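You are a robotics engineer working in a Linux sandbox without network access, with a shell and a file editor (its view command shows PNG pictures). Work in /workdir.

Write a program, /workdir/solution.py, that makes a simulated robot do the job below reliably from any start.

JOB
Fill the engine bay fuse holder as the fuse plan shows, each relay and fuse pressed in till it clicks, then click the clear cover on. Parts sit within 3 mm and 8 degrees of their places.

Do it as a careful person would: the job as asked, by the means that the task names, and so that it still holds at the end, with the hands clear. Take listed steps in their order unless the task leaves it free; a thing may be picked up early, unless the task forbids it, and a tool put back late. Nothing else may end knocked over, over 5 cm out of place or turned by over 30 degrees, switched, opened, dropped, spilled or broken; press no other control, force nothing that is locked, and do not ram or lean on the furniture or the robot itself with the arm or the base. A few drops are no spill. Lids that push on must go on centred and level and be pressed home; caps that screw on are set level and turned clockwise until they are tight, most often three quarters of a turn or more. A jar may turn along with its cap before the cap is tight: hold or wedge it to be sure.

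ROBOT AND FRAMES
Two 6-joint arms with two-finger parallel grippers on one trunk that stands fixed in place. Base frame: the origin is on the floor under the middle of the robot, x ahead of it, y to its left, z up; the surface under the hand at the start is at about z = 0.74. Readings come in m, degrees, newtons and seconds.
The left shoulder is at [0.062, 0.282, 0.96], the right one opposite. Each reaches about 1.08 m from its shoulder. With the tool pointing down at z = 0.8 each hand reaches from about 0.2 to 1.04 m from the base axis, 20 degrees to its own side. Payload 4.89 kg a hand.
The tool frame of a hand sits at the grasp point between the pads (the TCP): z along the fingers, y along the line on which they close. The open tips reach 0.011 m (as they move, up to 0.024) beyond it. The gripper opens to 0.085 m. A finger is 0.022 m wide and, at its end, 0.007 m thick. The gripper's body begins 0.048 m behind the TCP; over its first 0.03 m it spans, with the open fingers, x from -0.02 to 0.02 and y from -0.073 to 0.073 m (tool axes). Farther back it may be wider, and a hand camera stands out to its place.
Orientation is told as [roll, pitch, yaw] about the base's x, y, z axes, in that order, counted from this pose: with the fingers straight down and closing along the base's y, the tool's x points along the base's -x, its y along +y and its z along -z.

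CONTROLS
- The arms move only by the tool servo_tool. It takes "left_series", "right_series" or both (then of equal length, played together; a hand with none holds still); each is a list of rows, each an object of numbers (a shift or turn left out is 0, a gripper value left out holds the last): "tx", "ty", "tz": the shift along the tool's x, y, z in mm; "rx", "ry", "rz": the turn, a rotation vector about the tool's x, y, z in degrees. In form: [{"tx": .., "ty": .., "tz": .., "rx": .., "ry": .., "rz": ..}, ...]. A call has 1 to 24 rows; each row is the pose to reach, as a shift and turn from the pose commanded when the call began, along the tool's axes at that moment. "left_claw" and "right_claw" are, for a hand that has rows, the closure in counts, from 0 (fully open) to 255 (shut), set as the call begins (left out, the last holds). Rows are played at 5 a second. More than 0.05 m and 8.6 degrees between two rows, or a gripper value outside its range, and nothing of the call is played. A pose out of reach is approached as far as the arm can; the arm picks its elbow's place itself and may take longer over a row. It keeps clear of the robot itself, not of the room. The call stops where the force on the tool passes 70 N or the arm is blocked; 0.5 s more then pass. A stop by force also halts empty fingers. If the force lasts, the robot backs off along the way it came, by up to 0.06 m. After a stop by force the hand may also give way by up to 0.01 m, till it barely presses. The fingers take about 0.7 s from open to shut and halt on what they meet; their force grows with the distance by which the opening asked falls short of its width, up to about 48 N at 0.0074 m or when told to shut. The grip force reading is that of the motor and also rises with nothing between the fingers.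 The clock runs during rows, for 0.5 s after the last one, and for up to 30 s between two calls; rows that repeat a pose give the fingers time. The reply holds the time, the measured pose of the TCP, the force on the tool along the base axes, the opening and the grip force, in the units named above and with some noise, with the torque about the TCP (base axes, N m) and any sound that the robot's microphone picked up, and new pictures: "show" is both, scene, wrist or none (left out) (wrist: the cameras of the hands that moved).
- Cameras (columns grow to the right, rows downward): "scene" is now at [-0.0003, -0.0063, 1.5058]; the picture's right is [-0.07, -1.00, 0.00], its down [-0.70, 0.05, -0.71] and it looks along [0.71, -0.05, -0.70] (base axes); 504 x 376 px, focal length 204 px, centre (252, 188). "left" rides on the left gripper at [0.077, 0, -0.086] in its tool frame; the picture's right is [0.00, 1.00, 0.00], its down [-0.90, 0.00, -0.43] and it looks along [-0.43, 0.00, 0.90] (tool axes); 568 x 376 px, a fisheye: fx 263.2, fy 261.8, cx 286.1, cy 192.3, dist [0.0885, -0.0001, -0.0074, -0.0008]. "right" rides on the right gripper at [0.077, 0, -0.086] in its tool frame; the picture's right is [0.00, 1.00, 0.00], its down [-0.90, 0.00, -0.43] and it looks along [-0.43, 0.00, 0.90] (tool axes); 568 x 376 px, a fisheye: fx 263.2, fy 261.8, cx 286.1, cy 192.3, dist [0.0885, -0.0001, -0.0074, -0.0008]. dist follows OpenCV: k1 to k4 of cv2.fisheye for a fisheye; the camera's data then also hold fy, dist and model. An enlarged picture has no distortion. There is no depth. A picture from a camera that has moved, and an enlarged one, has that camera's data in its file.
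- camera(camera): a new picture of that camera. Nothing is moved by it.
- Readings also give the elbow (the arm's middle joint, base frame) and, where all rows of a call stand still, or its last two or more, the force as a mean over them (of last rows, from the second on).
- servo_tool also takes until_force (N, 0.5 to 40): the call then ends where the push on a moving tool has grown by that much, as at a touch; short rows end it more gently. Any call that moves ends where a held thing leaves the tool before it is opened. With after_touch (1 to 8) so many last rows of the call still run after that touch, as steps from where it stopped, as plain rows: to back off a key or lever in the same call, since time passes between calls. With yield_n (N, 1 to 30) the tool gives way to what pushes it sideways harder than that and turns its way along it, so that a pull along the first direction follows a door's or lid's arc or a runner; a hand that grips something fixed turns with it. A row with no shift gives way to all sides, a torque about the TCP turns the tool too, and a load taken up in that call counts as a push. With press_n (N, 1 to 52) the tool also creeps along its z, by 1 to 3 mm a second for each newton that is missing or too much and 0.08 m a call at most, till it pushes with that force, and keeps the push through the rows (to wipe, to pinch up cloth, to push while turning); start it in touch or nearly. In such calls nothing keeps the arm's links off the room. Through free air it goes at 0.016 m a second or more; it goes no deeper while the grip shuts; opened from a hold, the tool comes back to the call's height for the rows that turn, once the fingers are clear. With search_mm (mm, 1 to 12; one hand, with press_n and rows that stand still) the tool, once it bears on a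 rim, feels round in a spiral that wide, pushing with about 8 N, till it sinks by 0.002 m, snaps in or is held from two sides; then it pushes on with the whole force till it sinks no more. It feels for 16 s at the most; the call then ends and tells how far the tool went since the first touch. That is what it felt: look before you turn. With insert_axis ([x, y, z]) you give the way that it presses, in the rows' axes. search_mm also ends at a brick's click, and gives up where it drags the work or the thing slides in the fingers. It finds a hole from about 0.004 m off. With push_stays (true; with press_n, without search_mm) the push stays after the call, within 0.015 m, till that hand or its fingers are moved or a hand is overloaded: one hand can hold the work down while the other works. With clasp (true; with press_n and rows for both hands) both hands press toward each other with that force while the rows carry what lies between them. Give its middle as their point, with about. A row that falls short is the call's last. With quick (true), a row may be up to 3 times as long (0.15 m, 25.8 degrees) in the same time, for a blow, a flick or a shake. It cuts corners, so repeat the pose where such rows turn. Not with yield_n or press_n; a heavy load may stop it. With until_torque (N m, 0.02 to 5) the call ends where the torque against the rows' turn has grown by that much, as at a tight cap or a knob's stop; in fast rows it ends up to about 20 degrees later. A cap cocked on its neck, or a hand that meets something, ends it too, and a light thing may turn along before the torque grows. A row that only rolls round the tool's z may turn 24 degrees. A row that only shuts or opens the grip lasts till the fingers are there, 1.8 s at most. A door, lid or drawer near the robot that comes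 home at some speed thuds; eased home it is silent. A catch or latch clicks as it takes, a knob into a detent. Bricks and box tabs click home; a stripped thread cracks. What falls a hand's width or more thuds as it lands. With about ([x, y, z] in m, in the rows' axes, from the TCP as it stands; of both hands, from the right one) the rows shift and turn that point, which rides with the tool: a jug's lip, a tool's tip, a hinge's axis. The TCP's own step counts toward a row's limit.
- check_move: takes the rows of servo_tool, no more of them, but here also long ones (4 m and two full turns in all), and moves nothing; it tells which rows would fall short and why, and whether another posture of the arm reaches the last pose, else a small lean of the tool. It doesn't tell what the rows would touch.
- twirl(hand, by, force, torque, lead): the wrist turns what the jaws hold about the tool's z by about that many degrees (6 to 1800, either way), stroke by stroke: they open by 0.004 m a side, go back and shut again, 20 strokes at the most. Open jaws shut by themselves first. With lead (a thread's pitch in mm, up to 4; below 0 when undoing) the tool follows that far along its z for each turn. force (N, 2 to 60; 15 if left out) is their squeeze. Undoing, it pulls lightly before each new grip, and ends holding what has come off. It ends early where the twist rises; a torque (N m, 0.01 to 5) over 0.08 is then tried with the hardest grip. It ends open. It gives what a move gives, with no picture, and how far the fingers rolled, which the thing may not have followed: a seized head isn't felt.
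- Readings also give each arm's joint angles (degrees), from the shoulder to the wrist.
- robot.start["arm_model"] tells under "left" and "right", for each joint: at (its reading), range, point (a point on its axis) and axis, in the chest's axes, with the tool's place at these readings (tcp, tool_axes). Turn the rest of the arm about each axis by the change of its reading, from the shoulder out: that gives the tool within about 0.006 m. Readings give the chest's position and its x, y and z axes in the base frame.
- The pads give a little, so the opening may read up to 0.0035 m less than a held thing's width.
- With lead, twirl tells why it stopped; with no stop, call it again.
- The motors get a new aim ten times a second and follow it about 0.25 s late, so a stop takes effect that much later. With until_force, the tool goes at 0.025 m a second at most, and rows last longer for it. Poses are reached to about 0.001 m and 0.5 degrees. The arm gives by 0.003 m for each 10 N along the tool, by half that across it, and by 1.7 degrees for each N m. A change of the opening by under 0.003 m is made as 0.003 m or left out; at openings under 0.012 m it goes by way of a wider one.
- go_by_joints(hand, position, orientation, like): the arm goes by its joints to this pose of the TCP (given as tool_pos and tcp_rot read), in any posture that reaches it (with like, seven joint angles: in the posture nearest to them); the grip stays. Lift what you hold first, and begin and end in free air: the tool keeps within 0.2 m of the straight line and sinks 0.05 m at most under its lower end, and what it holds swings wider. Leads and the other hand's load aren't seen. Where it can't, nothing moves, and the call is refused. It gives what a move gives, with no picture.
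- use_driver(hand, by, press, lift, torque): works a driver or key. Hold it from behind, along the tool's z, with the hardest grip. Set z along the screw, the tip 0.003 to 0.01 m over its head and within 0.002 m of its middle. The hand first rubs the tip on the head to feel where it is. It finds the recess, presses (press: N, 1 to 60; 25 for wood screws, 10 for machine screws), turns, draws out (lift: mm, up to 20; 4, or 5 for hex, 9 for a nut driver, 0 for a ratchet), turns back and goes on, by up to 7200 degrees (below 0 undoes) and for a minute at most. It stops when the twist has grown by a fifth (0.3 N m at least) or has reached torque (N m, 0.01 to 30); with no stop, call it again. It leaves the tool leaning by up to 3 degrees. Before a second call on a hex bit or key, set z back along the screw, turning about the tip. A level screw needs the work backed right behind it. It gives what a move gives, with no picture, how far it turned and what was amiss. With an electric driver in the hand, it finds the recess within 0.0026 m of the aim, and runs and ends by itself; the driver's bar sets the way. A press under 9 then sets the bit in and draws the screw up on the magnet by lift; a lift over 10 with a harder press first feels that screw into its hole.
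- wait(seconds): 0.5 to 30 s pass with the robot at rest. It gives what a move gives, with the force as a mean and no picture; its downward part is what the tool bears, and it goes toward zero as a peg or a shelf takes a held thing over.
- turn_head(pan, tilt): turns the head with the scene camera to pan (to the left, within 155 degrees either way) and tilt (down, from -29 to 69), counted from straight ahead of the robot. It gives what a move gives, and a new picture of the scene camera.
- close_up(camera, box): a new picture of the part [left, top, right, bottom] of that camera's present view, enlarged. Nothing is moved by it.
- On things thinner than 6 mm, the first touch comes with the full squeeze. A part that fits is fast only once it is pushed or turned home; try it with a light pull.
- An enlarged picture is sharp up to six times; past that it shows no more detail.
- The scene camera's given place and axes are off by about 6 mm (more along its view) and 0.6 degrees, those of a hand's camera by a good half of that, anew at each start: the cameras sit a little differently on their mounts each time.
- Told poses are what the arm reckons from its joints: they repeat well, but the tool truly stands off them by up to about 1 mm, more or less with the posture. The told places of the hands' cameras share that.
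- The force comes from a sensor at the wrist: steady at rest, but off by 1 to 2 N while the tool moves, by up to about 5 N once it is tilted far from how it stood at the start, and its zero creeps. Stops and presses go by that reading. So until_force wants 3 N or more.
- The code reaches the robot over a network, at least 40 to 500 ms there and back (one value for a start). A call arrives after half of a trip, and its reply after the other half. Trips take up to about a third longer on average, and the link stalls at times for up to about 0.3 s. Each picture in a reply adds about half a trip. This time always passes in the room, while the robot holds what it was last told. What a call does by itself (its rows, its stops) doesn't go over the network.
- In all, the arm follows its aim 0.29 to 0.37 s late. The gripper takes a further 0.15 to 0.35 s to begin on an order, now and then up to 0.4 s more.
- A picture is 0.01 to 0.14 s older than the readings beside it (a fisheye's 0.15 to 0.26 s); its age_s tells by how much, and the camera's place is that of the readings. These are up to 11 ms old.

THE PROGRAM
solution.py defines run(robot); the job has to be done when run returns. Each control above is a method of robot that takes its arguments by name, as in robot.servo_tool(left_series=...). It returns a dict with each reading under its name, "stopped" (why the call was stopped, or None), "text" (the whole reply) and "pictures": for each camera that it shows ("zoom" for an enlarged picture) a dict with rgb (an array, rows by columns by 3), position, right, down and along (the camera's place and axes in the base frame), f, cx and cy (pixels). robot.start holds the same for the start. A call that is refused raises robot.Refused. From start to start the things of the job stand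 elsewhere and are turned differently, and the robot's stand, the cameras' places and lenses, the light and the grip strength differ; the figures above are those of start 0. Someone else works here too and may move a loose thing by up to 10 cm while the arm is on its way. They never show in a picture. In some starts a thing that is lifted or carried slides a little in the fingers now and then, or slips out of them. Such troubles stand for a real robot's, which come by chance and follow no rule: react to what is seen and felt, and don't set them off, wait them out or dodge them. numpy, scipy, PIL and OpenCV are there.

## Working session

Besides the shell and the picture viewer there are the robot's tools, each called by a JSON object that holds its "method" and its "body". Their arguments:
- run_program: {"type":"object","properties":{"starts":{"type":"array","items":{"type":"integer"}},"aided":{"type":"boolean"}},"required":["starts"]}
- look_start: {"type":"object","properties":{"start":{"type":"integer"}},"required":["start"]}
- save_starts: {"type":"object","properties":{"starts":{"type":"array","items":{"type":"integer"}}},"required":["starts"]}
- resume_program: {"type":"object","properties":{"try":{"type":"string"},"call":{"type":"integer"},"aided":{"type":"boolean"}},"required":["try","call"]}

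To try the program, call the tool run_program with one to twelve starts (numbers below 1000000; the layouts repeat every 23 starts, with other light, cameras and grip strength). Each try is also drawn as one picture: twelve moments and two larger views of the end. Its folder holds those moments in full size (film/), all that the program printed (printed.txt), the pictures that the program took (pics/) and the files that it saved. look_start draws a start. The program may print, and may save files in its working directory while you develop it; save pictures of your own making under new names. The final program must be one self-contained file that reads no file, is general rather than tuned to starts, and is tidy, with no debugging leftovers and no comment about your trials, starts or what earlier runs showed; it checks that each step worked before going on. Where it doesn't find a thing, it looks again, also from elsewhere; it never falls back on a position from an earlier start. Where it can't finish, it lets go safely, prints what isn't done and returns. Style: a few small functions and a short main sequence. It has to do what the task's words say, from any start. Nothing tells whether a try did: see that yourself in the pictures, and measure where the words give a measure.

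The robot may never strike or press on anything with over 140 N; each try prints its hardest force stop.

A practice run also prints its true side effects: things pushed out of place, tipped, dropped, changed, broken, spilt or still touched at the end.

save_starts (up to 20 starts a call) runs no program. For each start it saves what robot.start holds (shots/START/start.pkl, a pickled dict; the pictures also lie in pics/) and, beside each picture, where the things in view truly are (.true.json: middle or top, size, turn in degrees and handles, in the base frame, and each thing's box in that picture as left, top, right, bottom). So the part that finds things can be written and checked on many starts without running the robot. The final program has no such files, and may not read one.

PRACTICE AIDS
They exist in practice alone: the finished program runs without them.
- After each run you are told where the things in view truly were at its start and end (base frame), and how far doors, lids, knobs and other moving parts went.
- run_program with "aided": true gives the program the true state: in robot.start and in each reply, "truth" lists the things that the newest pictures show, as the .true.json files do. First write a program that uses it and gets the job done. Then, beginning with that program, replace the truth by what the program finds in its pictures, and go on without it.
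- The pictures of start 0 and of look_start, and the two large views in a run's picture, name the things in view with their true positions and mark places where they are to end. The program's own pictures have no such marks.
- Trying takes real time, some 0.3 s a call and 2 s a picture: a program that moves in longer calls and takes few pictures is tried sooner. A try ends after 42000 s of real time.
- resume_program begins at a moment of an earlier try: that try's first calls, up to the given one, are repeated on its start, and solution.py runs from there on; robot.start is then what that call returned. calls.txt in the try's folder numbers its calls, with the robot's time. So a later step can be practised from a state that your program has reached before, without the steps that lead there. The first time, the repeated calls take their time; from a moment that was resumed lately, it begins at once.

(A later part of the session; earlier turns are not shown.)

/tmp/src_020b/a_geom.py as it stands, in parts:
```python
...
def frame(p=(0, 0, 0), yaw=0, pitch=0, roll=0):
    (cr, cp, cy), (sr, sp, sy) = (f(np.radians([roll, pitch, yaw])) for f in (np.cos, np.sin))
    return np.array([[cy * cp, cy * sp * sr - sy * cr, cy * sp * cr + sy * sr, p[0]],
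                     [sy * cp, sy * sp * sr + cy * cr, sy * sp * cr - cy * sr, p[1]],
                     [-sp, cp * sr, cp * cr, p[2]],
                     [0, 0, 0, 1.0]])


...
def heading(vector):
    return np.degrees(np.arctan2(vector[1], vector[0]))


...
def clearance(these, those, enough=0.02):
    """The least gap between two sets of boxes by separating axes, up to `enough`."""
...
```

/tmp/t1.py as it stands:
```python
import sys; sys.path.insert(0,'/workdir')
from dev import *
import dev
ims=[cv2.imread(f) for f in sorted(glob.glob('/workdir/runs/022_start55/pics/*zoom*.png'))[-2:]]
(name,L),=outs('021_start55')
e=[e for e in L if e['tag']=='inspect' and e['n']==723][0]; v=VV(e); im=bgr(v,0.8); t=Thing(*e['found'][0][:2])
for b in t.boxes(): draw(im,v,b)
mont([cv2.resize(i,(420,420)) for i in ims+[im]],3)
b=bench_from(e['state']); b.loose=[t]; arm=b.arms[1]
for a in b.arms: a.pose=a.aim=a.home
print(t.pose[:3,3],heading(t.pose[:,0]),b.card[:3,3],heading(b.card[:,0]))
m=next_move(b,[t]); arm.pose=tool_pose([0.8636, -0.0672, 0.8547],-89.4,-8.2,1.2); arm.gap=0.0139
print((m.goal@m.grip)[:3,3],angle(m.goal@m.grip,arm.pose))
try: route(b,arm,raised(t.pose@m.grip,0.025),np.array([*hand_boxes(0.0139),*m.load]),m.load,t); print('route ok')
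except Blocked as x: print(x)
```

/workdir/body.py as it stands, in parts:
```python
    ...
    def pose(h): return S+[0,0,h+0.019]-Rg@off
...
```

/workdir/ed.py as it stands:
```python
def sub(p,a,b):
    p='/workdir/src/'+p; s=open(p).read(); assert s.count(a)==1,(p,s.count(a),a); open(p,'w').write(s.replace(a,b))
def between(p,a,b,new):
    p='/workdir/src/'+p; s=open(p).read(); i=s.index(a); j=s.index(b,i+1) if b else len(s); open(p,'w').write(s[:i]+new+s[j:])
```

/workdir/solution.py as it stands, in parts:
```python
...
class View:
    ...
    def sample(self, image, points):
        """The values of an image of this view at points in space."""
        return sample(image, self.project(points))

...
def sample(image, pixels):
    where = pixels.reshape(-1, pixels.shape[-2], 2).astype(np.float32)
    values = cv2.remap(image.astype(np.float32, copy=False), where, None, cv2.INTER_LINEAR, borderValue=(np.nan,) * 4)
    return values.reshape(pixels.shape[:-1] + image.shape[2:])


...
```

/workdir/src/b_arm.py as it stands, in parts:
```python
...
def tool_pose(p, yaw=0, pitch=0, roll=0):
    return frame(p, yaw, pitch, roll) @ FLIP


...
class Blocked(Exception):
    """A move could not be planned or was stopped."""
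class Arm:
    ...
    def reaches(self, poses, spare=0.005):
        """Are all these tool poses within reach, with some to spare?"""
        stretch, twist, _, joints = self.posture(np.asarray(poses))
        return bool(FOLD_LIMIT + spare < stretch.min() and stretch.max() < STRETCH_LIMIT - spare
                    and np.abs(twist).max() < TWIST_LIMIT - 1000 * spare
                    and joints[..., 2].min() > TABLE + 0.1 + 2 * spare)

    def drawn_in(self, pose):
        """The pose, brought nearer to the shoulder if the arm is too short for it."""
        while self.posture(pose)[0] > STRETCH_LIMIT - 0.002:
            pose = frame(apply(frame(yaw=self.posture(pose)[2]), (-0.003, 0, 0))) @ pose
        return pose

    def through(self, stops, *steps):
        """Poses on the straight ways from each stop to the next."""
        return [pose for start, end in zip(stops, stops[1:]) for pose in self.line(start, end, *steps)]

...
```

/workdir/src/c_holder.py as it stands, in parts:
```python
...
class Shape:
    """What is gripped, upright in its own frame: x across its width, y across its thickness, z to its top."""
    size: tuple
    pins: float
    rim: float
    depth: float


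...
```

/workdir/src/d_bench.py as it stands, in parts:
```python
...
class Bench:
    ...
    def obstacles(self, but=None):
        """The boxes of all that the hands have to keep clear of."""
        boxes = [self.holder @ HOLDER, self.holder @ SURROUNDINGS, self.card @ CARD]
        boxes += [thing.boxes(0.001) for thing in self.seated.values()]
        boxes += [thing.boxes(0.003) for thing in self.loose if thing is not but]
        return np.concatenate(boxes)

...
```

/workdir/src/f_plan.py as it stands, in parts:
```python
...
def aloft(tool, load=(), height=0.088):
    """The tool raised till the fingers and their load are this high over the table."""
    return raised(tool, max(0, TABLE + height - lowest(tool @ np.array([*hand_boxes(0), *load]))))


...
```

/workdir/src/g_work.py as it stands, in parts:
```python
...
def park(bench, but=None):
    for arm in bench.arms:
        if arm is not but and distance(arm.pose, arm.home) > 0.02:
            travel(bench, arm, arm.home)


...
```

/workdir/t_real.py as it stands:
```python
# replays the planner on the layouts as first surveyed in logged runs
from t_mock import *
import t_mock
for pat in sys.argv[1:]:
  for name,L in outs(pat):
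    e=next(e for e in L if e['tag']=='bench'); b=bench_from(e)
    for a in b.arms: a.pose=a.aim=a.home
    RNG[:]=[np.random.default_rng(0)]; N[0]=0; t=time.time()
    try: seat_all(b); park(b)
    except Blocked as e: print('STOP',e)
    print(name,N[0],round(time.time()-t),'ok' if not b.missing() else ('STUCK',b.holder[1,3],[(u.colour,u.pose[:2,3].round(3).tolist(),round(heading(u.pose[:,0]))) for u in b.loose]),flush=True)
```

View /workdir/pics/m.png

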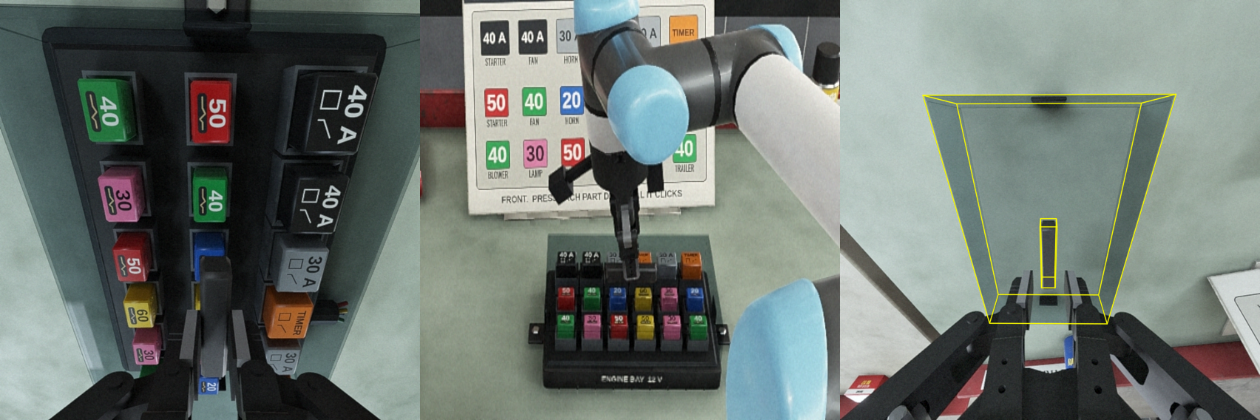

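```bash
cd /workdir && python - <<'E'
from ed import *
between('g_work.py','def route(','def travel','''def margins(obstacles, ends):
    """The obstacles grouped by the gap that a way has to keep from them, which is less where its ends have less."""
    gaps = np.array([min(0.003, clearance(ends, solid) - 0.002) for solid in obstacles])
    return [(obstacles[gaps == gap], gap) for gap in np.unique(gaps)]


def route(bench, arm, goal, solids, load, but):
    """Poses that lead over everything to above the goal, with a load as low as may be, round the front if need be."""
    groups = margins(bench.obstacles(but), [aloft(pose, load) @ solids for pose in (arm.pose, goal)])
    heights = np.arange(0.025, 0.12, 0.009) if len(load) else (0.088, 0.115)
    for height, detour in sorted(itertools.product(heights, range(3)), key=lambda way: way[0] + 0.025 * way[1]):
        start, end = aloft(arm.pose, load, height), aloft(goal, load, height)
        front = [frame((bench.holder[0, 3] - 0.16 - pose[0, 3], 0, 0)) @ pose for pose in (start, end)]
        upright = [aloft(tool_pose(pose[:3, 3], heading(pose[:3, 1]) - 90), load, height) for pose in front]
        stops = [arm.drawn_in(pose) for pose in [start] + arm.through([start, *([], front, upright)[detour], end])]
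        fine = np.array(arm.through(stops, 0.01, 4))
        swept = fine[:, None] @ solids
        if arm.reaches(fine, spare=0) and all(clearance(swept, group, 0.004) > gap for group, gap in groups):
            return stops[:1] + arm.through(stops)
    raise Blocked(f"the {arm.name} arm has no free way")


''')
E
python /tmp/t1.py | tail -1; (timeout 500 python t_real.py '021_*' > /tmp/real.txt 2>&1 &) ; timeout 560 python t_mock.py 0 50 > /tmp/mock.txt 2>&1; cat /tmp/real.txt | tr '\n' ';'; grep -c ok /tmp/mock.txt; grep -v " ok" /tmp/mock.txt | uniq -c | cut -c1-200
```

```text
route ok
021_start46 43 4 ok;021_start47 47 6 ok;021_start48 43 4 ok;021_start49 42 4 ok;021_start50 46 5 ok;021_start51 40 4 ok;021_start52 40 4 ok;021_start53 44 4 ok;021_start54 41 4 ok;021_start55 43 5 ok;021_start56 45 5 ok;021_start57 45 5 ok;43
      1 3 39 20 ('STUCK', np.float64(0.13), [('clear', [0.819, -0.178], -8), ('red', [0.991, 0.109], -73)])
      1 17 37 20 ('STUCK', np.float64(0.08), [('clear', [0.843, -0.216], -26), ('pink', [0.972, 0.063], -31)])
      1 19 40 24 ('STUCK', np.float64(0.03), [('clear', [0.862, -0.35], 101), ('green', [0.978, 0.018], 80)])
      1 21 37 20 ('STUCK', np.float64(-0.02), [('clear', [0.926, -0.465], -28), ('green', [0.98, -0.102], 175)])
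      1 28 40 23 ('STUCK', np.float64(0.08), [('clear', [0.81, -0.202], 135), ('pink', [0.977, 0.077], 146)])
      1 33 37 20 ('STUCK', np.float64(0.13), [('clear', [0.918, -0.16], 92), ('green', [0.981, 0.109], -122)])
      1 48 38 21 ('STUCK', np.float64(-0.07), [('clear', [0.93, -0.486], 32), ('blue', [0.971, -0.163], -133)])
```

```bash
cd /workdir && sh build.sh && python t_lint.py && sed -n '/^def travel/,/^def look_ahead/p' src/g_work.py && sed -n '/^def evidence/,/^def likeliest/p' src/e_see.py && grep -n "^[A-Z_, ]* = " solution.py | cut -c1-130
```

```text
unused def run
1284 lines 0 long 120
def travel(bench, arm, goal, gap=None, load=(), but=None):
    """Rise, go across and come down to a pose; `load` is what the hand holds of the thing `but`."""
    arm.aim, way = arm.pose, route(bench, arm, goal, np.array([*hand_boxes(gap or arm.gap), *load]), load, but)
    arm.go(arm.line(arm.aim, way[0], 0.02) + way + way[-1:] + arm.line(way[-1], goal, 0.02) + [goal] * 2, gap)
    if distance(arm.pose, goal) > 0.001 or angle(arm.pose, goal) > 0.6:
        arm.aim = arm.pose
        arm.go([goal] * 3)


def park(bench, but=None):
    for arm in bench.arms:
        if arm is not but and distance(arm.pose, arm.home) > 0.02:
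            travel(bench, arm, arm.home)


def look_down(bench, arm, target, reach=0.42, yaw=0, lean=0, field=None):
    """A view from above a point in the holder's frame, of the points `field` or else all around it."""
    park(bench, but=arm)
    target = apply(bench.holder, target)
    away, back = heading(target - arm.shoulder), frame(-CAMERA - reach * np.array([-0.15, 0, 0.99]))
    for pitch in range(lean, 55, 5):
        pose = frame(target, away, -pitch) @ tool_pose((0, 0, 0), yaw - away) @ back
        if arm.reaches([pose]) and clearance(pose @ hand_boxes(OPEN), bench.obstacles()) > 0.005:
            travel(bench, arm, pose, OPEN)
            around = [(-0.55, -0.95, 1), (0.55, 0.1, 1)] if reach > 0.3 else [(-0.5, -0.6, 1), (0.5, 0.2, 1)]
            return arm.look(apply(arm.pose @ arm.lens, around) if field is None else field)
    raise Blocked(f"the {arm.name} arm cannot look at {target.round(2)}")


def holder_views(bench):
    """Views of the holder from four sides, with the things blanked out that may have come or gone for good reason."""
    cover_only = bench.missing() == ["clear"]
    x, y = (0.13, 0.22) if cover_only else (0.085, 0.135)
    field = apply(bench.holder @ box((-x, x), (-y, y), (0.04, 0.07)), CORNERS)
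    views = [look_down(bench, arm, (ahead, arm.side * aside, 0.05), 0.32, 0, lean, field)
             for arm in bench.arms for ahead, aside, lean in ((0.04, 0.16, 0), (0, 0.02, 25))]
    known = [solid for thing in bench.loose for solid in thing.boxes(0.01)]
    known += [] if cover_only else [thing.boxes(0.0015)[0] for thing in bench.seated.values()]
    for view in views:
        view.blank = view.covered(known)
    return views


def look_ahead(bench, pan):
def evidence(view, before, colour):
    """For each solid of a thing of this colour: where it may have come since `before` (above zero) and where not."""
    now, then = (tones(cv2.GaussianBlur(v.rgb, (0, 0), 1.0)) for v in (view, before))
    ground = view.on_level(view.pixels(), TABLE + 0.04)
    known = ~view.blank & (before.sample(before.blank, ground) <= (colour == "clear"))
    if before.blank.any():
        then[before.blank] = np.median(then[binary_dilation(before.blank, iterations=4) & ~before.blank], 0)
    change = np.nan_to_num(now - before.sample(then, ground))
    change -= np.median(change[known], 0)
    brighter = change[..., 2]
    if colour == "clear":
        handle = np.where(np.linalg.norm(now[..., :2], axis=-1) > 0.25, -8, 8 * (brighter < -0.65))
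        return [known * handle, known * ((brighter < -0.08) - 0.35 * (brighter < 0.08))]
    if colour == "black":
        soft = cv2.GaussianBlur(brighter, (0, 0), 0.004 * view.scale(view.on_level(view.centre, TABLE)))
        return [known * (((np.abs(brighter - soft) > 0.15) | (brighter > 0.25)) - 0.2)]
    return [known * ((colour_masks(change)[colour][0] if colour in HUES else brighter > 0.25) - 0.35)]


def likeliest_place(bench, views, maps, blur):
19:TABLE = 0.74
20:UP = np.array([0.0, 0.0, 1.0])
21:FLIP = np.diag([-1.0, 1.0, -1.0, 1.0])
22:CORNERS = np.array(list(itertools.product((-1, 1), repeat=3)))
170:FINGER, OPEN = 0.011, 0.085
171:SHOULDER = np.array([0.06, 0.42, 0.96])
172:WRIST_OFFSET, WRIST_LINK, HAND_LENGTH = 0.134, 0.1, 0.242
173:FOLD_LIMIT, STRETCH_LIMIT, TWIST_LIMIT = 0.32, 0.814, 176
174:CAMERA = np.array([0.077, 0.0, -0.086])
310:FUSE = Shape((0.022, 0.016, 0.028), pins=0.0, rim=0.0466, depth=0.0106)
311:RELAY = Shape((0.028, 0.024, 0.038), pins=0.009, rim=0.053, depth=0.02)
312:HANDLE = Shape((0.07, 0.014, 0.016), pins=0.0, rim=0.086, depth=0.009)
313:SHAPES = dict(black=RELAY, grey=RELAY, orange=RELAY,
315:SHELL = box((-0.12, 0.12), (-0.08, 0.08), (-0.059, -0.008))
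316:ROWS = ((0.048, RELAY), (-0.002, FUSE), (-0.046, FUSE))
317:PITCH, SOCKET_WALL = 0.0364, 0.0035
318:SOCKETS = [(np.array([x, (2.5 - column) * PITCH, shape.rim]), shape) for x, shape in ROWS for column in range(6)]
319:HOLDER = np.array([box((-0.081, 0.081), (-0.126, 0.126), (0, 0.027)), box((-0.077, 0.077), (-0.122, 0.122), (0, 0.033)),
323:BENCH_X, BENCH_Y = (-0.272, 0.25), (-0.61, 0.61)
324:SURROUNDINGS = np.array([box((-0.29, 0.5), (-0.7, 0.7), (-0.1, 0.001)), box((0.24, 0.5), (-0.7, 0.7), (0, 0.18)),
326:CARD_LEAN = frame((0, 0, 0.006), pitch=30)
327:CARD = np.array([CARD_LEAN @ box((-0.006, 0.03), (-0.215, 0.215), (0, 0.305)),
329:CARD_CELLS = np.array([(0, (2.5 - column) * 0.063, up) for up in (0.218, 0.1365, 0.0725) for column in range(6)])
520:HUES = {"red": (1.36, 0.06), "orange": (0.52, -0.95), "yellow": (0.16, -1.21),
522:EDGES = np.array([[np.roll((t, a, b), axis) for t in np.linspace(-0.75, 0.75, 7)]
524:FAINT_EDGE_BONUS, LEAST_SCORE = 0.12, 0.78
525:ATTITUDES = (frame(roll=90), frame(), frame(pitch=90), frame(roll=180))
800:SLACK = 0.01
801:BACK = frame((0, 0, -0.04))
802:SQUARE_ON = np.array([sign * axis for axis in np.eye(3) for sign in (1, -1)])
803:ACROSS_THICKNESS = SQUARE_ON[2:4]
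1222:MOVE_LIMIT, MISHAP_LIMIT, DEAD_END_LIMIT = 160, 30, 2
```

```bash
cd /workdir && python - <<'E'
from ed import *
sub('e_see.py','''    known = ~view.blank & (before.sample(before.blank, ground) <= (colour == "clear"))
    if before.blank.any():
        then[before.blank] = np.median(then[binary_dilation(before.blank, iterations=4) & ~before.blank], 0)
''','''    blank = before.blank
    if colour == "clear" and blank.any():
        # Behind the cover's former place there is only table, and it may have fallen partly back onto that place.
        then[blank], blank = np.median(then[binary_dilation(blank, iterations=4) & ~blank], 0), np.zeros_like(blank)
    known = ~view.blank & (before.sample(blank, ground) == 0)
''')
sub('e_see.py','''        then[blank], blank = np.median(then[binary_dilation(blank, iterations=4) & ~blank], 0), np.zeros_like(blank)
''','''        then[blank] = np.median(then[binary_dilation(blank, iterations=4) & ~blank], 0)
        blank = np.zeros_like(blank)
''')
sub('c_holder.py','''    """What is gripped, upright in its own frame: x across its width, y across its thickness, z to its top."""
''','''    """What is gripped, upright in its own frame: x across its width, y across its thickness, z to its top.

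    `pins` is the length of its blades, `rim` the height of its socket and `depth` how far it goes in.
    """
''')
sub('c_holder.py','ROWS = ((0.048','''
# In the holder's frame: its origin is on the table under its middle, and x points away from the robot.
ROWS = ((0.048''')
sub('c_holder.py','CARD_LEAN = frame','''
# In the card's frame: its origin is on the table under the middle of its lower edge.
CARD_LEAN = frame''')
sub('e_see.py','HUES = {','''# The logarithms of red over green and of blue over green, against the table.
HUES = {''')
sub('g_work.py',"Views of the holder from four sides, with the things blanked out that may have come or gone for good reason.","Views of the holder from four sides, with the things blanked out whose places are known.")
sub('g_work.py','''def park(bench, but=None):
''','''def park(bench, but=None):
    """Take the arms to the sides, clear of the table."""
''')
E
python t_cov.py '020_start[29]' && sh build.sh && python t_lint.py && md5sum solution.py && cp solution.py /tmp/solution_final1.py
```

```text
020_start2 [   3. -197.  100.] [0.25 0.1  0.96] 7
020_start9 [  76. -158.   99.] [-0.29  0.01  0.96] 8
unused def run
1296 lines 0 long 120
83922ff76c18d2118eff70fa2ff9b9f1  solution.py
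```

{"method": "run_program", "body": {"starts": [12,13,14,15,16,17,18,19,20,21,22]}}

```text
start 12: the program ran to its end; ended at 1568 s after 607 calls; force stops 0; side effects: none; picture: runs/023_start12/film.png
truly, at the start (base frame, m): black cube relay middle [0.725, -0.194, 0.752], turned 17.0 degrees; black cube relay middle [0.641, -0.189, 0.752], turned -59.0 degrees; grey cube relay middle [0.639, -0.127, 0.752], turned 68.0 degrees; orange cube relay middle [0.69, -0.025, 0.752], turned -166.0 degrees; grey cube relay middle [0.711, -0.103, 0.752], turned 169.0 degrees; orange cube relay middle [0.693, -0.274, 0.752], turned 29.0 degrees; red cartridge fuse middle [1.007, 0.41, 0.748], turned 129.0 degrees; green cartridge fuse middle [0.761, 0.077, 0.748], turned -141.0 degrees; blue cartridge fuse middle [0.666, 0.075, 0.748], turned 118.0 degrees; yellow cartridge fuse middle [0.673, 0.475, 0.748], turned 36.0 degrees; pink cartridge fuse middle [0.733, 0.389, 0.748], turned 32.0 degrees; blue cartridge fuse middle [0.735, 0.294, 0.748], turned -113.0 degrees; green cartridge fuse middle [0.972, 0.325, 0.748], turned 26.0 degrees; pink cartridge fuse middle [0.816, 0.261, 0.748], turned -88.0 degrees; red cartridge fuse middle [0.924, 0.485, 0.748], turned 145.0 degrees; yellow cartridge fuse middle [0.829, 0.484, 0.748], turned 149.0 degrees
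truly, at the end (base frame, m): black cube relay middle [0.912, 0.134, 0.792], turned -90.0 degrees; black cube relay middle [0.912, 0.171, 0.792], turned -90.0 degrees; grey cube relay middle [0.912, 0.025, 0.792], turned -90.0 degrees; orange cube relay middle [0.912, 0.062, 0.792], turned -90.0 degrees; grey cube relay middle [0.912, 0.098, 0.792], turned -90.0 degrees; orange cube relay middle [0.912, -0.011, 0.792], turned -90.0 degrees; red cartridge fuse middle [0.862, 0.171, 0.79], turned -90.0 degrees; green cartridge fuse middle [0.862, 0.135, 0.79], turned -90.0 degrees; blue cartridge fuse middle [0.862, 0.098, 0.79], turned -90.0 degrees; yellow cartridge fuse middle [0.862, 0.062, 0.79], turned -90.0 degrees; pink cartridge fuse middle [0.818, 0.025, 0.79], turned -90.0 degrees; blue cartridge fuse middle [0.862, -0.011, 0.79], turned -90.0 degrees; green cartridge fuse middle [0.818, -0.011, 0.79], turned -90.0 degrees; pink cartridge fuse middle [0.862, 0.025, 0.79], turned -90.0 degrees; red cartridge fuse middle [0.818, 0.098, 0.79], turned -90.0 degrees; yellow cartridge fuse middle [0.818, 0.062, 0.79], turned -90.0 degrees
Looking again: the black relay is not where it was.
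The holder is filled and the cover is on.

start 13: the program ran to its end; ended at 1818 s after 645 calls; force stops 0; side effects: none; picture: runs/023_start13/film.png
truly, at the start (base frame, m): black cube relay middle [0.685, -0.09, 0.752], turned 6.0 degrees; black cube relay middle [0.658, -0.262, 0.752], turned -7.0 degrees; grey cube relay middle [0.714, -0.249, 0.752], turned 144.0 degrees; orange cube relay middle [0.682, 0.036, 0.752], turned 168.0 degrees; grey cube relay middle [0.716, -0.466, 0.752], turned -59.0 degrees; orange cube relay middle [0.761, -0.105, 0.752], turned -95.0 degrees; red cartridge fuse middle [0.726, 0.32, 0.748], turned -110.0 degrees; green cartridge fuse middle [1.056, 0.313, 0.748], turned -100.0 degrees; blue cartridge fuse middle [0.7, 0.265, 0.748], turned -116.0 degrees; yellow cartridge fuse middle [0.743, 0.068, 0.748], turned -156.0 degrees; pink cartridge fuse middle [0.795, 0.273, 0.748], turned 121.0 degrees; blue cartridge fuse middle [0.81, 0.389, 0.748], turned 169.0 degrees; green cartridge fuse middle [0.819, 0.148, 0.748], turned 152.0 degrees; pink cartridge fuse middle [0.63, 0.248, 0.748], turned -120.0 degrees; red cartridge fuse middle [0.963, 0.12, 0.748], turned 7.0 degrees; yellow cartridge fuse middle [0.706, 0.183, 0.748], turned -176.0 degrees
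truly, at the end (base frame, m): black cube relay middle [0.912, 0.071, 0.792], turned -90.0 degrees; black cube relay middle [0.912, 0.035, 0.792], turned -90.0 degrees; grey cube relay middle [0.912, -0.075, 0.792], turned -90.0 degrees; orange cube relay middle [0.912, -0.039, 0.792], turned -90.0 degrees; grey cube relay middle [0.912, -0.002, 0.792], turned -90.0 degrees; orange cube relay middle [0.912, -0.111, 0.792], turned -90.0 degrees; red cartridge fuse middle [0.862, 0.071, 0.79], turned -90.0 degrees; green cartridge fuse middle [0.818, -0.111, 0.79], turned -91.0 degrees; blue cartridge fuse middle [0.862, -0.002, 0.79], turned -90.0 degrees; yellow cartridge fuse middle [0.818, -0.038, 0.79], turned -90.0 degrees; pink cartridge fuse middle [0.818, -0.075, 0.79], turned -90.0 degrees; blue cartridge fuse middle [0.862, -0.111, 0.79], turned -90.0 degrees; green cartridge fuse middle [0.862, 0.035, 0.79], turned -90.0 degrees; pink cartridge fuse middle [0.818, 0.035, 0.79], turned -90.0 degrees; red cartridge fuse middle [0.818, -0.002, 0.79], turned -90.0 degrees; yellow cartridge fuse middle [0.862, -0.038, 0.79], turned -90.0 degrees
Looking again: something is in the way of the black relay.
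Looking again: something is in the way of the black relay.
The holder is filled and the cover is on.

start 14: the program ran to its end; ended at 2005 s after 734 calls; force stops 0; side effects: none; picture: runs/023_start14/film.png
truly, at the start (base frame, m): black cube relay middle [1.015, -0.104, 0.752], turned -166.0 degrees; black cube relay middle [0.675, -0.394, 0.752], turned 148.0 degrees; grey cube relay middle [0.69, -0.127, 0.752], turned 120.0 degrees; orange cube relay middle [0.76, -0.022, 0.752], turned -47.0 degrees; grey cube relay middle [0.636, -0.302, 0.752], turned 116.0 degrees; orange cube relay middle [0.682, -0.243, 0.752], turned -17.0 degrees; red cartridge fuse middle [0.726, 0.168, 0.748], turned -82.0 degrees; green cartridge fuse middle [0.726, 0.231, 0.748], turned 120.0 degrees; blue cartridge fuse middle [0.643, 0.035, 0.748], turned 57.0 degrees; yellow cartridge fuse middle [0.81, 0.204, 0.748], turned -11.0 degrees; pink cartridge fuse middle [0.896, 0.154, 0.748], turned 54.0 degrees; blue cartridge fuse middle [0.633, 0.271, 0.748], turned -15.0 degrees; green cartridge fuse middle [0.933, 0.202, 0.748], turned -171.0 degrees; pink cartridge fuse middle [0.831, 0.35, 0.748], turned -103.0 degrees; red cartridge fuse middle [0.776, 0.149, 0.748], turned -4.0 degrees; yellow cartridge fuse middle [0.697, 0.048, 0.748], turned 58.0 degrees
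truly, at the end (base frame, m): black cube relay middle [0.912, 0.071, 0.792], turned -90.0 degrees; black cube relay middle [0.912, 0.034, 0.792], turned -90.0 degrees; grey cube relay middle [0.912, -0.074, 0.792], turned -90.0 degrees; orange cube relay middle [0.912, -0.111, 0.792], turned -90.0 degrees; grey cube relay middle [0.912, -0.002, 0.792], turned -90.0 degrees; orange cube relay middle [0.912, -0.038, 0.792], turned -90.0 degrees; red cartridge fuse middle [0.862, 0.071, 0.79], turned -90.0 degrees; green cartridge fuse middle [0.818, 0.071, 0.79], turned -90.0 degrees; blue cartridge fuse middle [0.862, -0.002, 0.79], turned -90.0 degrees; yellow cartridge fuse middle [0.818, -0.038, 0.79], turned -90.0 degrees; pink cartridge fuse middle [0.818, 0.035, 0.79], turned -90.0 degrees; blue cartridge fuse middle [0.862, -0.111, 0.79], turned -90.0 degrees; green cartridge fuse middle [0.818, -0.111, 0.79], turned -90.0 degrees; pink cartridge fuse middle [0.862, -0.075, 0.79], turned -91.0 degrees; red cartridge fuse middle [0.818, -0.002, 0.79], turned -90.0 degrees; yellow cartridge fuse middle [0.862, -0.038, 0.79], turned -90.0 degrees
Looking again: the pink fuse is not where it was.
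Looking again: the right arm was held up: stopped in row 24 (right hand): the held thing left the tool; the commanded pose is now the measured one.
The holder is filled and the cover is on.

start 15: the program ran to its end; ended at 1645 s after 622 calls; force stops 0; side effects: none; picture: runs/023_start15/film.png
truly, at the start (base frame, m): black cube relay middle [0.695, -0.345, 0.752], turned 56.0 degrees; black cube relay middle [0.721, -0.079, 0.752], turned 175.0 degrees; grey cube relay middle [0.922, -0.135, 0.752], turned 158.0 degrees; orange cube relay middle [0.726, -0.277, 0.752], turned 36.0 degrees; grey cube relay middle [0.725, -0.438, 0.752], turned 17.0 degrees; orange cube relay middle [0.665, -0.183, 0.752], turned 161.0 degrees; red cartridge fuse middle [0.785, 0.331, 0.748], turned 70.0 degrees; green cartridge fuse middle [0.962, 0.34, 0.748], turned -100.0 degrees; blue cartridge fuse middle [0.763, 0.277, 0.748], turned 63.0 degrees; yellow cartridge fuse middle [0.755, 0.039, 0.748], turned 35.0 degrees; pink cartridge fuse middle [0.757, 0.419, 0.748], turned 11.0 degrees; blue cartridge fuse middle [0.887, 0.418, 0.748], turned -93.0 degrees; green cartridge fuse middle [0.716, 0.365, 0.748], turned -114.0 degrees; pink cartridge fuse middle [0.647, 0.282, 0.748], turned -120.0 degrees; red cartridge fuse middle [0.631, 0.043, 0.748], turned -9.0 degrees; yellow cartridge fuse middle [0.961, 0.258, 0.748], turned -119.0 degrees
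truly, at the end (base frame, m): black cube relay middle [0.912, 0.084, 0.792], turned -90.0 degrees; black cube relay middle [0.912, 0.121, 0.792], turned -90.0 degrees; grey cube relay middle [0.912, 0.048, 0.792], turned -90.0 degrees; orange cube relay middle [0.912, 0.012, 0.792], turned -90.0 degrees; grey cube relay middle [0.912, -0.025, 0.792], turned -90.0 degrees; orange cube relay middle [0.912, -0.061, 0.792], turned -90.0 degrees; red cartridge fuse middle [0.862, 0.121, 0.79], turned -89.0 degrees; green cartridge fuse middle [0.818, -0.061, 0.79], turned -90.0 degrees; blue cartridge fuse middle [0.862, -0.061, 0.79], turned -90.0 degrees; yellow cartridge fuse middle [0.818, 0.012, 0.79], turned -90.0 degrees; pink cartridge fuse middle [0.862, -0.025, 0.79], turned -90.0 degrees; blue cartridge fuse middle [0.862, 0.048, 0.79], turned -90.0 degrees; green cartridge fuse middle [0.818, 0.121, 0.79], turned -90.0 degrees; pink cartridge fuse middle [0.818, -0.025, 0.79], turned -90.0 degrees; red cartridge fuse middle [0.818, 0.048, 0.79], turned -90.0 degrees; yellow cartridge fuse middle [0.862, 0.012, 0.79], turned -90.0 degrees
The holder is filled and the cover is on.

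start 16: the program ran to its end; ended at 1629 s after 615 calls; force stops 0; side effects: none; picture: runs/023_start16/film.png
truly, at the start (base frame, m): black cube relay middle [0.679, -0.218, 0.752], turned -129.0 degrees; black cube relay middle [0.759, -0.348, 0.752], turned -28.0 degrees; grey cube relay middle [0.618, -0.062, 0.752], turned 98.0 degrees; orange cube relay middle [0.747, -0.243, 0.752], turned 134.0 degrees; grey cube relay middle [0.694, -0.35, 0.752], turned 67.0 degrees; orange cube relay middle [0.624, -0.375, 0.752], turned -135.0 degrees; red cartridge fuse middle [0.84, 0.113, 0.748], turned 78.0 degrees; green cartridge fuse middle [0.835, 0.2, 0.748], turned -166.0 degrees; blue cartridge fuse middle [0.712, 0.049, 0.748], turned 136.0 degrees; yellow cartridge fuse middle [0.747, 0.359, 0.748], turned 132.0 degrees; pink cartridge fuse middle [0.881, 0.269, 0.748], turned -71.0 degrees; blue cartridge fuse middle [0.962, 0.276, 0.748], turned -109.0 degrees; green cartridge fuse middle [0.775, 0.101, 0.748], turned -22.0 degrees; pink cartridge fuse middle [0.937, 0.224, 0.748], turned -146.0 degrees; red cartridge fuse middle [0.737, -0.163, 0.748], turned 28.0 degrees; yellow cartridge fuse middle [0.71, 0.148, 0.748], turned -89.0 degrees
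truly, at the end (base frame, m): black cube relay middle [0.912, -0.015, 0.792], turned -90.0 degrees; black cube relay middle [0.912, 0.022, 0.792], turned -90.0 degrees; grey cube relay middle [0.912, -0.125, 0.792], turned -90.0 degrees; orange cube relay middle [0.912, -0.161, 0.792], turned -90.0 degrees; grey cube relay middle [0.912, -0.052, 0.792], turned -90.0 degrees; orange cube relay middle [0.912, -0.089, 0.792], turned -90.0 degrees; red cartridge fuse middle [0.818, -0.052, 0.79], turned -90.0 degrees; green cartridge fuse middle [0.818, 0.021, 0.79], turned -90.0 degrees; blue cartridge fuse middle [0.862, -0.052, 0.79], turned -90.0 degrees; yellow cartridge fuse middle [0.818, -0.088, 0.79], turned -90.0 degrees; pink cartridge fuse middle [0.818, -0.015, 0.79], turned -90.0 degrees; blue cartridge fuse middle [0.862, -0.161, 0.79], turned -90.0 degrees; green cartridge fuse middle [0.818, -0.161, 0.79], turned -90.0 degrees; pink cartridge fuse middle [0.862, -0.125, 0.79], turned -90.0 degrees; red cartridge fuse middle [0.862, 0.021, 0.79], turned -90.0 degrees; yellow cartridge fuse middle [0.862, -0.088, 0.79], turned -90.0 degrees
The holder is filled and the cover is on.

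start 17: the program ran to its end; ended at 1510 s after 604 calls; force stops 0; side effects: none; picture: runs/023_start17/film.png
truly, at the start (base frame, m): black cube relay middle [0.764, -0.014, 0.752], turned 2.0 degrees; black cube relay middle [0.689, -0.086, 0.752], turned -151.0 degrees; grey cube relay middle [0.743, 0.167, 0.752], turned -107.0 degrees; orange cube relay middle [0.764, -0.151, 0.752], turned -110.0 degrees; grey cube relay middle [0.886, -0.147, 0.752], turned 15.0 degrees; orange cube relay middle [0.804, -0.086, 0.752], turned 25.0 degrees; red cartridge fuse middle [0.688, 0.3, 0.748], turned -24.0 degrees; green cartridge fuse middle [0.833, 0.305, 0.748], turned -13.0 degrees; blue cartridge fuse middle [0.753, 0.375, 0.748], turned -123.0 degrees; yellow cartridge fuse middle [0.995, 0.341, 0.748], turned -180.0 degrees; pink cartridge fuse middle [0.895, 0.375, 0.748], turned -37.0 degrees; blue cartridge fuse middle [0.821, 0.242, 0.748], turned -8.0 degrees; green cartridge fuse middle [0.959, 0.247, 0.748], turned 77.0 degrees; pink cartridge fuse middle [0.882, 0.469, 0.748], turned 84.0 degrees; red cartridge fuse middle [0.715, 0.03, 0.748], turned 120.0 degrees; yellow cartridge fuse middle [0.755, 0.436, 0.748], turned 53.0 degrees
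truly, at the end (base frame, m): black cube relay middle [0.912, 0.171, 0.792], turned -90.0 degrees; black cube relay middle [0.912, 0.135, 0.792], turned -90.0 degrees; grey cube relay middle [0.912, 0.098, 0.792], turned -90.0 degrees; orange cube relay middle [0.912, -0.011, 0.792], turned -90.0 degrees; grey cube relay middle [0.912, 0.026, 0.792], turned -90.0 degrees; orange cube relay middle [0.912, 0.062, 0.792], turned -90.0 degrees; red cartridge fuse middle [0.818, 0.098, 0.79], turned -90.0 degrees; green cartridge fuse middle [0.818, 0.171, 0.79], turned -89.0 degrees; blue cartridge fuse middle [0.862, 0.098, 0.79], turned -90.0 degrees; yellow cartridge fuse middle [0.818, 0.062, 0.79], turned -90.0 degrees; pink cartridge fuse middle [0.818, 0.135, 0.79], turned -90.0 degrees; blue cartridge fuse middle [0.862, -0.011, 0.79], turned -89.0 degrees; green cartridge fuse middle [0.862, 0.135, 0.79], turned -89.0 degrees; pink cartridge fuse middle [0.818, 0.025, 0.79], turned -90.0 degrees; red cartridge fuse middle [0.862, 0.171, 0.79], turned -90.0 degrees; yellow cartridge fuse middle [0.862, 0.062, 0.79], turned -90.0 degrees
The holder is filled and the cover is on.

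start 18: the program ran to its end; ended at 1898 s after 688 calls; force stops 0; side effects: none; picture: runs/023_start18/film.png
truly, at the start (base frame, m): black cube relay middle [0.765, -0.284, 0.752], turned -36.0 degrees; black cube relay middle [0.729, -0.059, 0.752], turned 25.0 degrees; grey cube relay middle [0.658, -0.069, 0.752], turned -130.0 degrees; orange cube relay middle [0.765, 0.066, 0.752], turned -21.0 degrees; grey cube relay middle [0.842, -0.175, 0.752], turned -150.0 degrees; orange cube relay middle [0.654, -0.181, 0.752], turned -149.0 degrees; red cartridge fuse middle [0.821, 0.416, 0.748], turned 141.0 degrees; green cartridge fuse middle [0.653, 0.199, 0.748], turned 176.0 degrees; blue cartridge fuse middle [0.705, 0.337, 0.748], turned 67.0 degrees; yellow cartridge fuse middle [0.726, 0.448, 0.748], turned 92.0 degrees; pink cartridge fuse middle [0.726, 0.502, 0.748], turned 157.0 degrees; blue cartridge fuse middle [0.789, -0.058, 0.748], turned 11.0 degrees; green cartridge fuse middle [0.765, 0.183, 0.748], turned 16.0 degrees; pink cartridge fuse middle [0.853, 0.562, 0.748], turned 88.0 degrees; red cartridge fuse middle [0.87, 0.33, 0.748], turned -60.0 degrees; yellow cartridge fuse middle [0.697, 0.209, 0.748], turned -28.0 degrees
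truly, at the end (base frame, m): black cube relay middle [0.912, 0.184, 0.792], turned -90.0 degrees; black cube relay middle [0.912, 0.221, 0.792], turned -90.0 degrees; grey cube relay middle [0.912, 0.148, 0.792], turned -90.0 degrees; orange cube relay middle [0.912, 0.111, 0.792], turned -90.0 degrees; grey cube relay middle [0.912, 0.075, 0.792], turned -90.0 degrees; orange cube relay middle [0.912, 0.039, 0.792], turned -90.0 degrees; red cartridge fuse middle [0.818, 0.148, 0.79], turned -90.0 degrees; green cartridge fuse middle [0.818, 0.221, 0.79], turned -90.0 degrees; blue cartridge fuse middle [0.862, 0.148, 0.79], turned -90.0 degrees; yellow cartridge fuse middle [0.862, 0.112, 0.79], turned -90.0 degrees; pink cartridge fuse middle [0.818, 0.185, 0.79], turned -90.0 degrees; blue cartridge fuse middle [0.862, 0.039, 0.79], turned -90.0 degrees; green cartridge fuse middle [0.862, 0.185, 0.79], turned -90.0 degrees; pink cartridge fuse middle [0.818, 0.075, 0.79], turned -90.0 degrees; red cartridge fuse middle [0.862, 0.221, 0.79], turned -90.0 degrees; yellow cartridge fuse middle [0.818, 0.112, 0.79], turned -90.0 degrees
Looking again: the left arm was held up: stopped in row 9 (left hand): the held thing left the tool; the commanded pose is now the measured one.
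Looking again: the left arm was held up: stopped in row 5 (left hand): the held thing left the tool; the commanded pose is now the measured one.
Looking again: the left arm was held up: stopped in row 13 (left hand): the held thing left the tool; the commanded pose is now the measured one.
The holder is filled and the cover is on.

start 19: the program ran to its end; ended at 2027 s after 796 calls; force stops 0; side effects: none; picture: runs/023_start19/film.png
truly, at the start (base frame, m): black cube relay middle [0.672, -0.071, 0.752], turned -108.0 degrees; black cube relay middle [0.738, 0.074, 0.752], turned 35.0 degrees; grey cube relay middle [0.646, -0.007, 0.752], turned -1.0 degrees; orange cube relay middle [0.701, -0.134, 0.752], turned -80.0 degrees; grey cube relay middle [0.65, -0.262, 0.752], turned 76.0 degrees; orange cube relay middle [0.699, 0.011, 0.752], turned -110.0 degrees; red cartridge fuse middle [0.804, 0.283, 0.748], turned -2.0 degrees; green cartridge fuse middle [0.725, 0.131, 0.748], turned -155.0 degrees; blue cartridge fuse middle [0.656, 0.285, 0.748], turned -90.0 degrees; yellow cartridge fuse middle [0.79, 0.553, 0.748], turned 101.0 degrees; pink cartridge fuse middle [0.717, 0.315, 0.748], turned -103.0 degrees; blue cartridge fuse middle [0.709, 0.374, 0.748], turned -66.0 degrees; green cartridge fuse middle [0.663, 0.237, 0.748], turned -88.0 degrees; pink cartridge fuse middle [0.704, 0.546, 0.748], turned 39.0 degrees; red cartridge fuse middle [0.739, 0.43, 0.748], turned -55.0 degrees; yellow cartridge fuse middle [0.953, 0.328, 0.748], turned 64.0 degrees
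truly, at the end (base frame, m): black cube relay middle [0.912, 0.185, 0.792], turned -90.0 degrees; black cube relay middle [0.912, 0.221, 0.792], turned -90.0 degrees; grey cube relay middle [0.912, 0.075, 0.792], turned -90.0 degrees; orange cube relay middle [0.912, 0.039, 0.792], turned -90.0 degrees; grey cube relay middle [0.912, 0.148, 0.792], turned -90.0 degrees; orange cube relay middle [0.912, 0.111, 0.792], turned -90.0 degrees; red cartridge fuse middle [0.862, 0.221, 0.79], turned -90.0 degrees; green cartridge fuse middle [0.818, 0.221, 0.79], turned -89.0 degrees; blue cartridge fuse middle [0.862, 0.148, 0.79], turned -90.0 degrees; yellow cartridge fuse middle [0.818, 0.112, 0.79], turned -90.0 degrees; pink cartridge fuse middle [0.818, 0.075, 0.79], turned -90.0 degrees; blue cartridge fuse middle [0.862, 0.039, 0.79], turned -90.0 degrees; green cartridge fuse middle [0.862, 0.185, 0.79], turned -90.0 degrees; pink cartridge fuse middle [0.818, 0.185, 0.79], turned -89.0 degrees; red cartridge fuse middle [0.818, 0.148, 0.79], turned -89.0 degrees; yellow cartridge fuse middle [0.862, 0.112, 0.79], turned -90.0 degrees
Looking again: the left arm was held up: stopped in row 11 (left hand): the held thing left the tool; the commanded pose is now the measured one.
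Looking again: the left arm was held up: stopped in row 5 (left hand): the held thing left the tool; the commanded pose is now the measured one.
Looking again: the fingers did not close on the orange relay.
Looking again: the left arm was held up: stopped in row 9 (left hand): the held thing left the tool; the commanded pose is now the measured one.
Looking again: the left arm was held up: stopped in row 12 (left hand): the held thing left the tool; the commanded pose is now the measured one.
The holder is filled and the cover is on.

start 20: the program ran to its end; ended at 1609 s after 615 calls; force stops 0; side effects: none; picture: runs/023_start20/film.png
truly, at the start (base frame, m): black cube relay middle [0.698, -0.082, 0.752], turned -82.0 degrees; black cube relay middle [0.775, -0.261, 0.752], turned -62.0 degrees; grey cube relay middle [0.758, 0.0, 0.752], turned 47.0 degrees; orange cube relay middle [0.708, -0.406, 0.752], turned 163.0 degrees; grey cube relay middle [0.636, -0.415, 0.752], turned -18.0 degrees; orange cube relay middle [0.645, -0.217, 0.752], turned -34.0 degrees; red cartridge fuse middle [0.948, 0.237, 0.748], turned -150.0 degrees; green cartridge fuse middle [1.0, 0.325, 0.748], turned 179.0 degrees; blue cartridge fuse middle [0.842, 0.266, 0.748], turned 147.0 degrees; yellow cartridge fuse middle [0.621, 0.146, 0.748], turned 93.0 degrees; pink cartridge fuse middle [0.767, 0.117, 0.748], turned -91.0 degrees; blue cartridge fuse middle [0.793, 0.185, 0.748], turned 123.0 degrees; green cartridge fuse middle [0.772, 0.41, 0.748], turned 28.0 degrees; pink cartridge fuse middle [0.844, 0.394, 0.748], turned 149.0 degrees; red cartridge fuse middle [0.727, 0.264, 0.748], turned -165.0 degrees; yellow cartridge fuse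 middle [0.613, 0.193, 0.748], turned -114.0 degrees
truly, at the end (base frame, m): black cube relay middle [0.912, 0.121, 0.792], turned -90.0 degrees; black cube relay middle [0.912, 0.084, 0.792], turned -90.0 degrees; grey cube relay middle [0.912, 0.048, 0.792], turned -90.0 degrees; orange cube relay middle [0.912, 0.012, 0.792], turned -90.0 degrees; grey cube relay middle [0.912, -0.025, 0.792], turned -90.0 degrees; orange cube relay middle [0.912, -0.061, 0.792], turned -90.0 degrees; red cartridge fuse middle [0.862, 0.121, 0.79], turned -90.0 degrees; green cartridge fuse middle [0.818, -0.061, 0.79], turned -90.0 degrees; blue cartridge fuse middle [0.862, -0.061, 0.79], turned -91.0 degrees; yellow cartridge fuse middle [0.862, 0.012, 0.79], turned -90.0 degrees; pink cartridge fuse middle [0.818, 0.085, 0.79], turned -89.0 degrees; blue cartridge fuse middle [0.862, 0.048, 0.79], turned -90.0 degrees; green cartridge fuse middle [0.818, 0.121, 0.79], turned -90.0 degrees; pink cartridge fuse middle [0.818, -0.025, 0.791], turned -90.0 degrees; red cartridge fuse middle [0.818, 0.048, 0.79], turned -90.0 degrees; yellow cartridge fuse middle [0.818, 0.012, 0.79], turned -90.0 degrees
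The holder is filled and the cover is on.

start 21: the program ran to its end; ended at 1795 s after 705 calls; force stops 0; side effects: none; picture: runs/023_start21/film.png
truly, at the start (base frame, m): black cube relay middle [0.735, -0.375, 0.752], turned -47.0 degrees; black cube relay middle [0.653, -0.29, 0.752], turned 162.0 degrees; grey cube relay middle [0.843, -0.373, 0.752], turned -154.0 degrees; orange cube relay middle [0.734, -0.484, 0.752], turned -98.0 degrees; grey cube relay middle [0.747, -0.271, 0.752], turned 94.0 degrees; orange cube relay middle [0.704, -0.148, 0.752], turned -87.0 degrees; red cartridge fuse middle [0.679, 0.095, 0.748], turned -134.0 degrees; green cartridge fuse middle [0.757, 0.119, 0.748], turned -111.0 degrees; blue cartridge fuse middle [0.62, -0.026, 0.748], turned 126.0 degrees; yellow cartridge fuse middle [0.704, 0.411, 0.748], turned -62.0 degrees; pink cartridge fuse middle [0.693, -0.05, 0.748], turned 119.0 degrees; blue cartridge fuse middle [0.674, 0.175, 0.748], turned 1.0 degrees; green cartridge fuse middle [0.859, 0.34, 0.748], turned -34.0 degrees; pink cartridge fuse middle [0.684, 0.044, 0.748], turned -64.0 degrees; red cartridge fuse middle [0.642, -0.207, 0.748], turned 159.0 degrees; yellow cartridge fuse middle [0.912, 0.102, 0.748], turned 84.0 degrees
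truly, at the end (base frame, m): black cube relay middle [0.912, 0.022, 0.793], turned -90.0 degrees; black cube relay middle [0.912, -0.015, 0.792], turned -90.0 degrees; grey cube relay middle [0.912, -0.125, 0.792], turned -90.0 degrees; orange cube relay middle [0.912, -0.088, 0.793], turned -90.0 degrees; grey cube relay middle [0.912, -0.051, 0.792], turned -90.0 degrees; orange cube relay middle [0.912, -0.162, 0.792], turned -90.0 degrees; red cartridge fuse middle [0.862, 0.021, 0.79], turned -90.0 degrees; green cartridge fuse middle [0.818, -0.161, 0.79], turned -90.0 degrees; blue cartridge fuse middle [0.862, -0.052, 0.79], turned -90.0 degrees; yellow cartridge fuse middle [0.818, -0.088, 0.79], turned -90.0 degrees; pink cartridge fuse middle [0.862, -0.125, 0.79], turned -90.0 degrees; blue cartridge fuse middle [0.862, -0.161, 0.79], turned -90.0 degrees; green cartridge fuse middle [0.862, -0.015, 0.79], turned -90.0 degrees; pink cartridge fuse middle [0.818, -0.015, 0.79], turned -90.0 degrees; red cartridge fuse middle [0.818, -0.052, 0.79], turned -90.0 degrees; yellow cartridge fuse middle [0.862, -0.088, 0.79], turned -90.0 degrees
Looking again: the blue fuse is not where it was.
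Looking again: the left arm was held up: stopped in row 5 (left hand): the held thing left the tool; the commanded pose is now the measured one.
Looking again: the right arm was held up: stopped in row 22 (right hand): the held thing left the tool; the commanded pose is now the measured one.
Looking again: the right arm was held up: None.
The holder is filled and the cover is on.

start 22: the program ran to its end; ended at 1565 s after 621 calls; force stops 0; side effects: none; picture: runs/023_start22/film.png
truly, at the start (base frame, m): black cube relay middle [0.695, -0.226, 0.752], turned 110.0 degrees; black cube relay middle [0.74, 0.107, 0.752], turned 74.0 degrees; grey cube relay middle [0.718, 0.029, 0.752], turned -170.0 degrees; orange cube relay middle [0.935, -0.101, 0.752], turned -51.0 degrees; grey cube relay middle [0.795, -0.083, 0.752], turned 121.0 degrees; orange cube relay middle [0.751, -0.395, 0.752], turned -107.0 degrees; red cartridge fuse middle [0.759, 0.492, 0.748], turned -144.0 degrees; green cartridge fuse middle [0.976, 0.178, 0.748], turned 81.0 degrees; blue cartridge fuse middle [0.786, 0.375, 0.748], turned -18.0 degrees; yellow cartridge fuse middle [0.762, 0.426, 0.748], turned 76.0 degrees; pink cartridge fuse middle [0.625, 0.339, 0.748], turned 22.0 degrees; blue cartridge fuse middle [0.902, 0.407, 0.748], turned 110.0 degrees; green cartridge fuse middle [0.978, 0.307, 0.748], turned 84.0 degrees; pink cartridge fuse middle [0.683, 0.356, 0.748], turned -168.0 degrees; red cartridge fuse middle [0.79, 0.223, 0.748], turned -3.0 degrees; yellow cartridge fuse middle [0.675, 0.141, 0.748], turned -67.0 degrees
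truly, at the end (base frame, m): black cube relay middle [0.912, 0.135, 0.792], turned -90.0 degrees; black cube relay middle [0.912, 0.171, 0.792], turned -90.0 degrees; grey cube relay middle [0.912, 0.098, 0.792], turned -90.0 degrees; orange cube relay middle [0.912, -0.011, 0.792], turned -90.0 degrees; grey cube relay middle [0.912, 0.025, 0.792], turned -90.0 degrees; orange cube relay middle [0.912, 0.062, 0.792], turned -90.0 degrees; red cartridge fuse middle [0.818, 0.098, 0.79], turned -90.0 degrees; green cartridge fuse middle [0.862, 0.135, 0.79], turned -90.0 degrees; blue cartridge fuse middle [0.862, 0.098, 0.79], turned -90.0 degrees; yellow cartridge fuse middle [0.818, 0.062, 0.79], turned -90.0 degrees; pink cartridge fuse middle [0.818, 0.135, 0.79], turned -90.0 degrees; blue cartridge fuse middle [0.862, -0.011, 0.79], turned -90.0 degrees; green cartridge fuse middle [0.818, 0.171, 0.79], turned -90.0 degrees; pink cartridge fuse middle [0.818, 0.025, 0.79], turned -90.0 degrees; red cartridge fuse middle [0.862, 0.171, 0.79], turned -90.0 degrees; yellow cartridge fuse middle [0.862, 0.062, 0.79], turned -90.0 degrees
Looking again: the green fuse is not where it was.
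The holder is filled and the cover is on.
```

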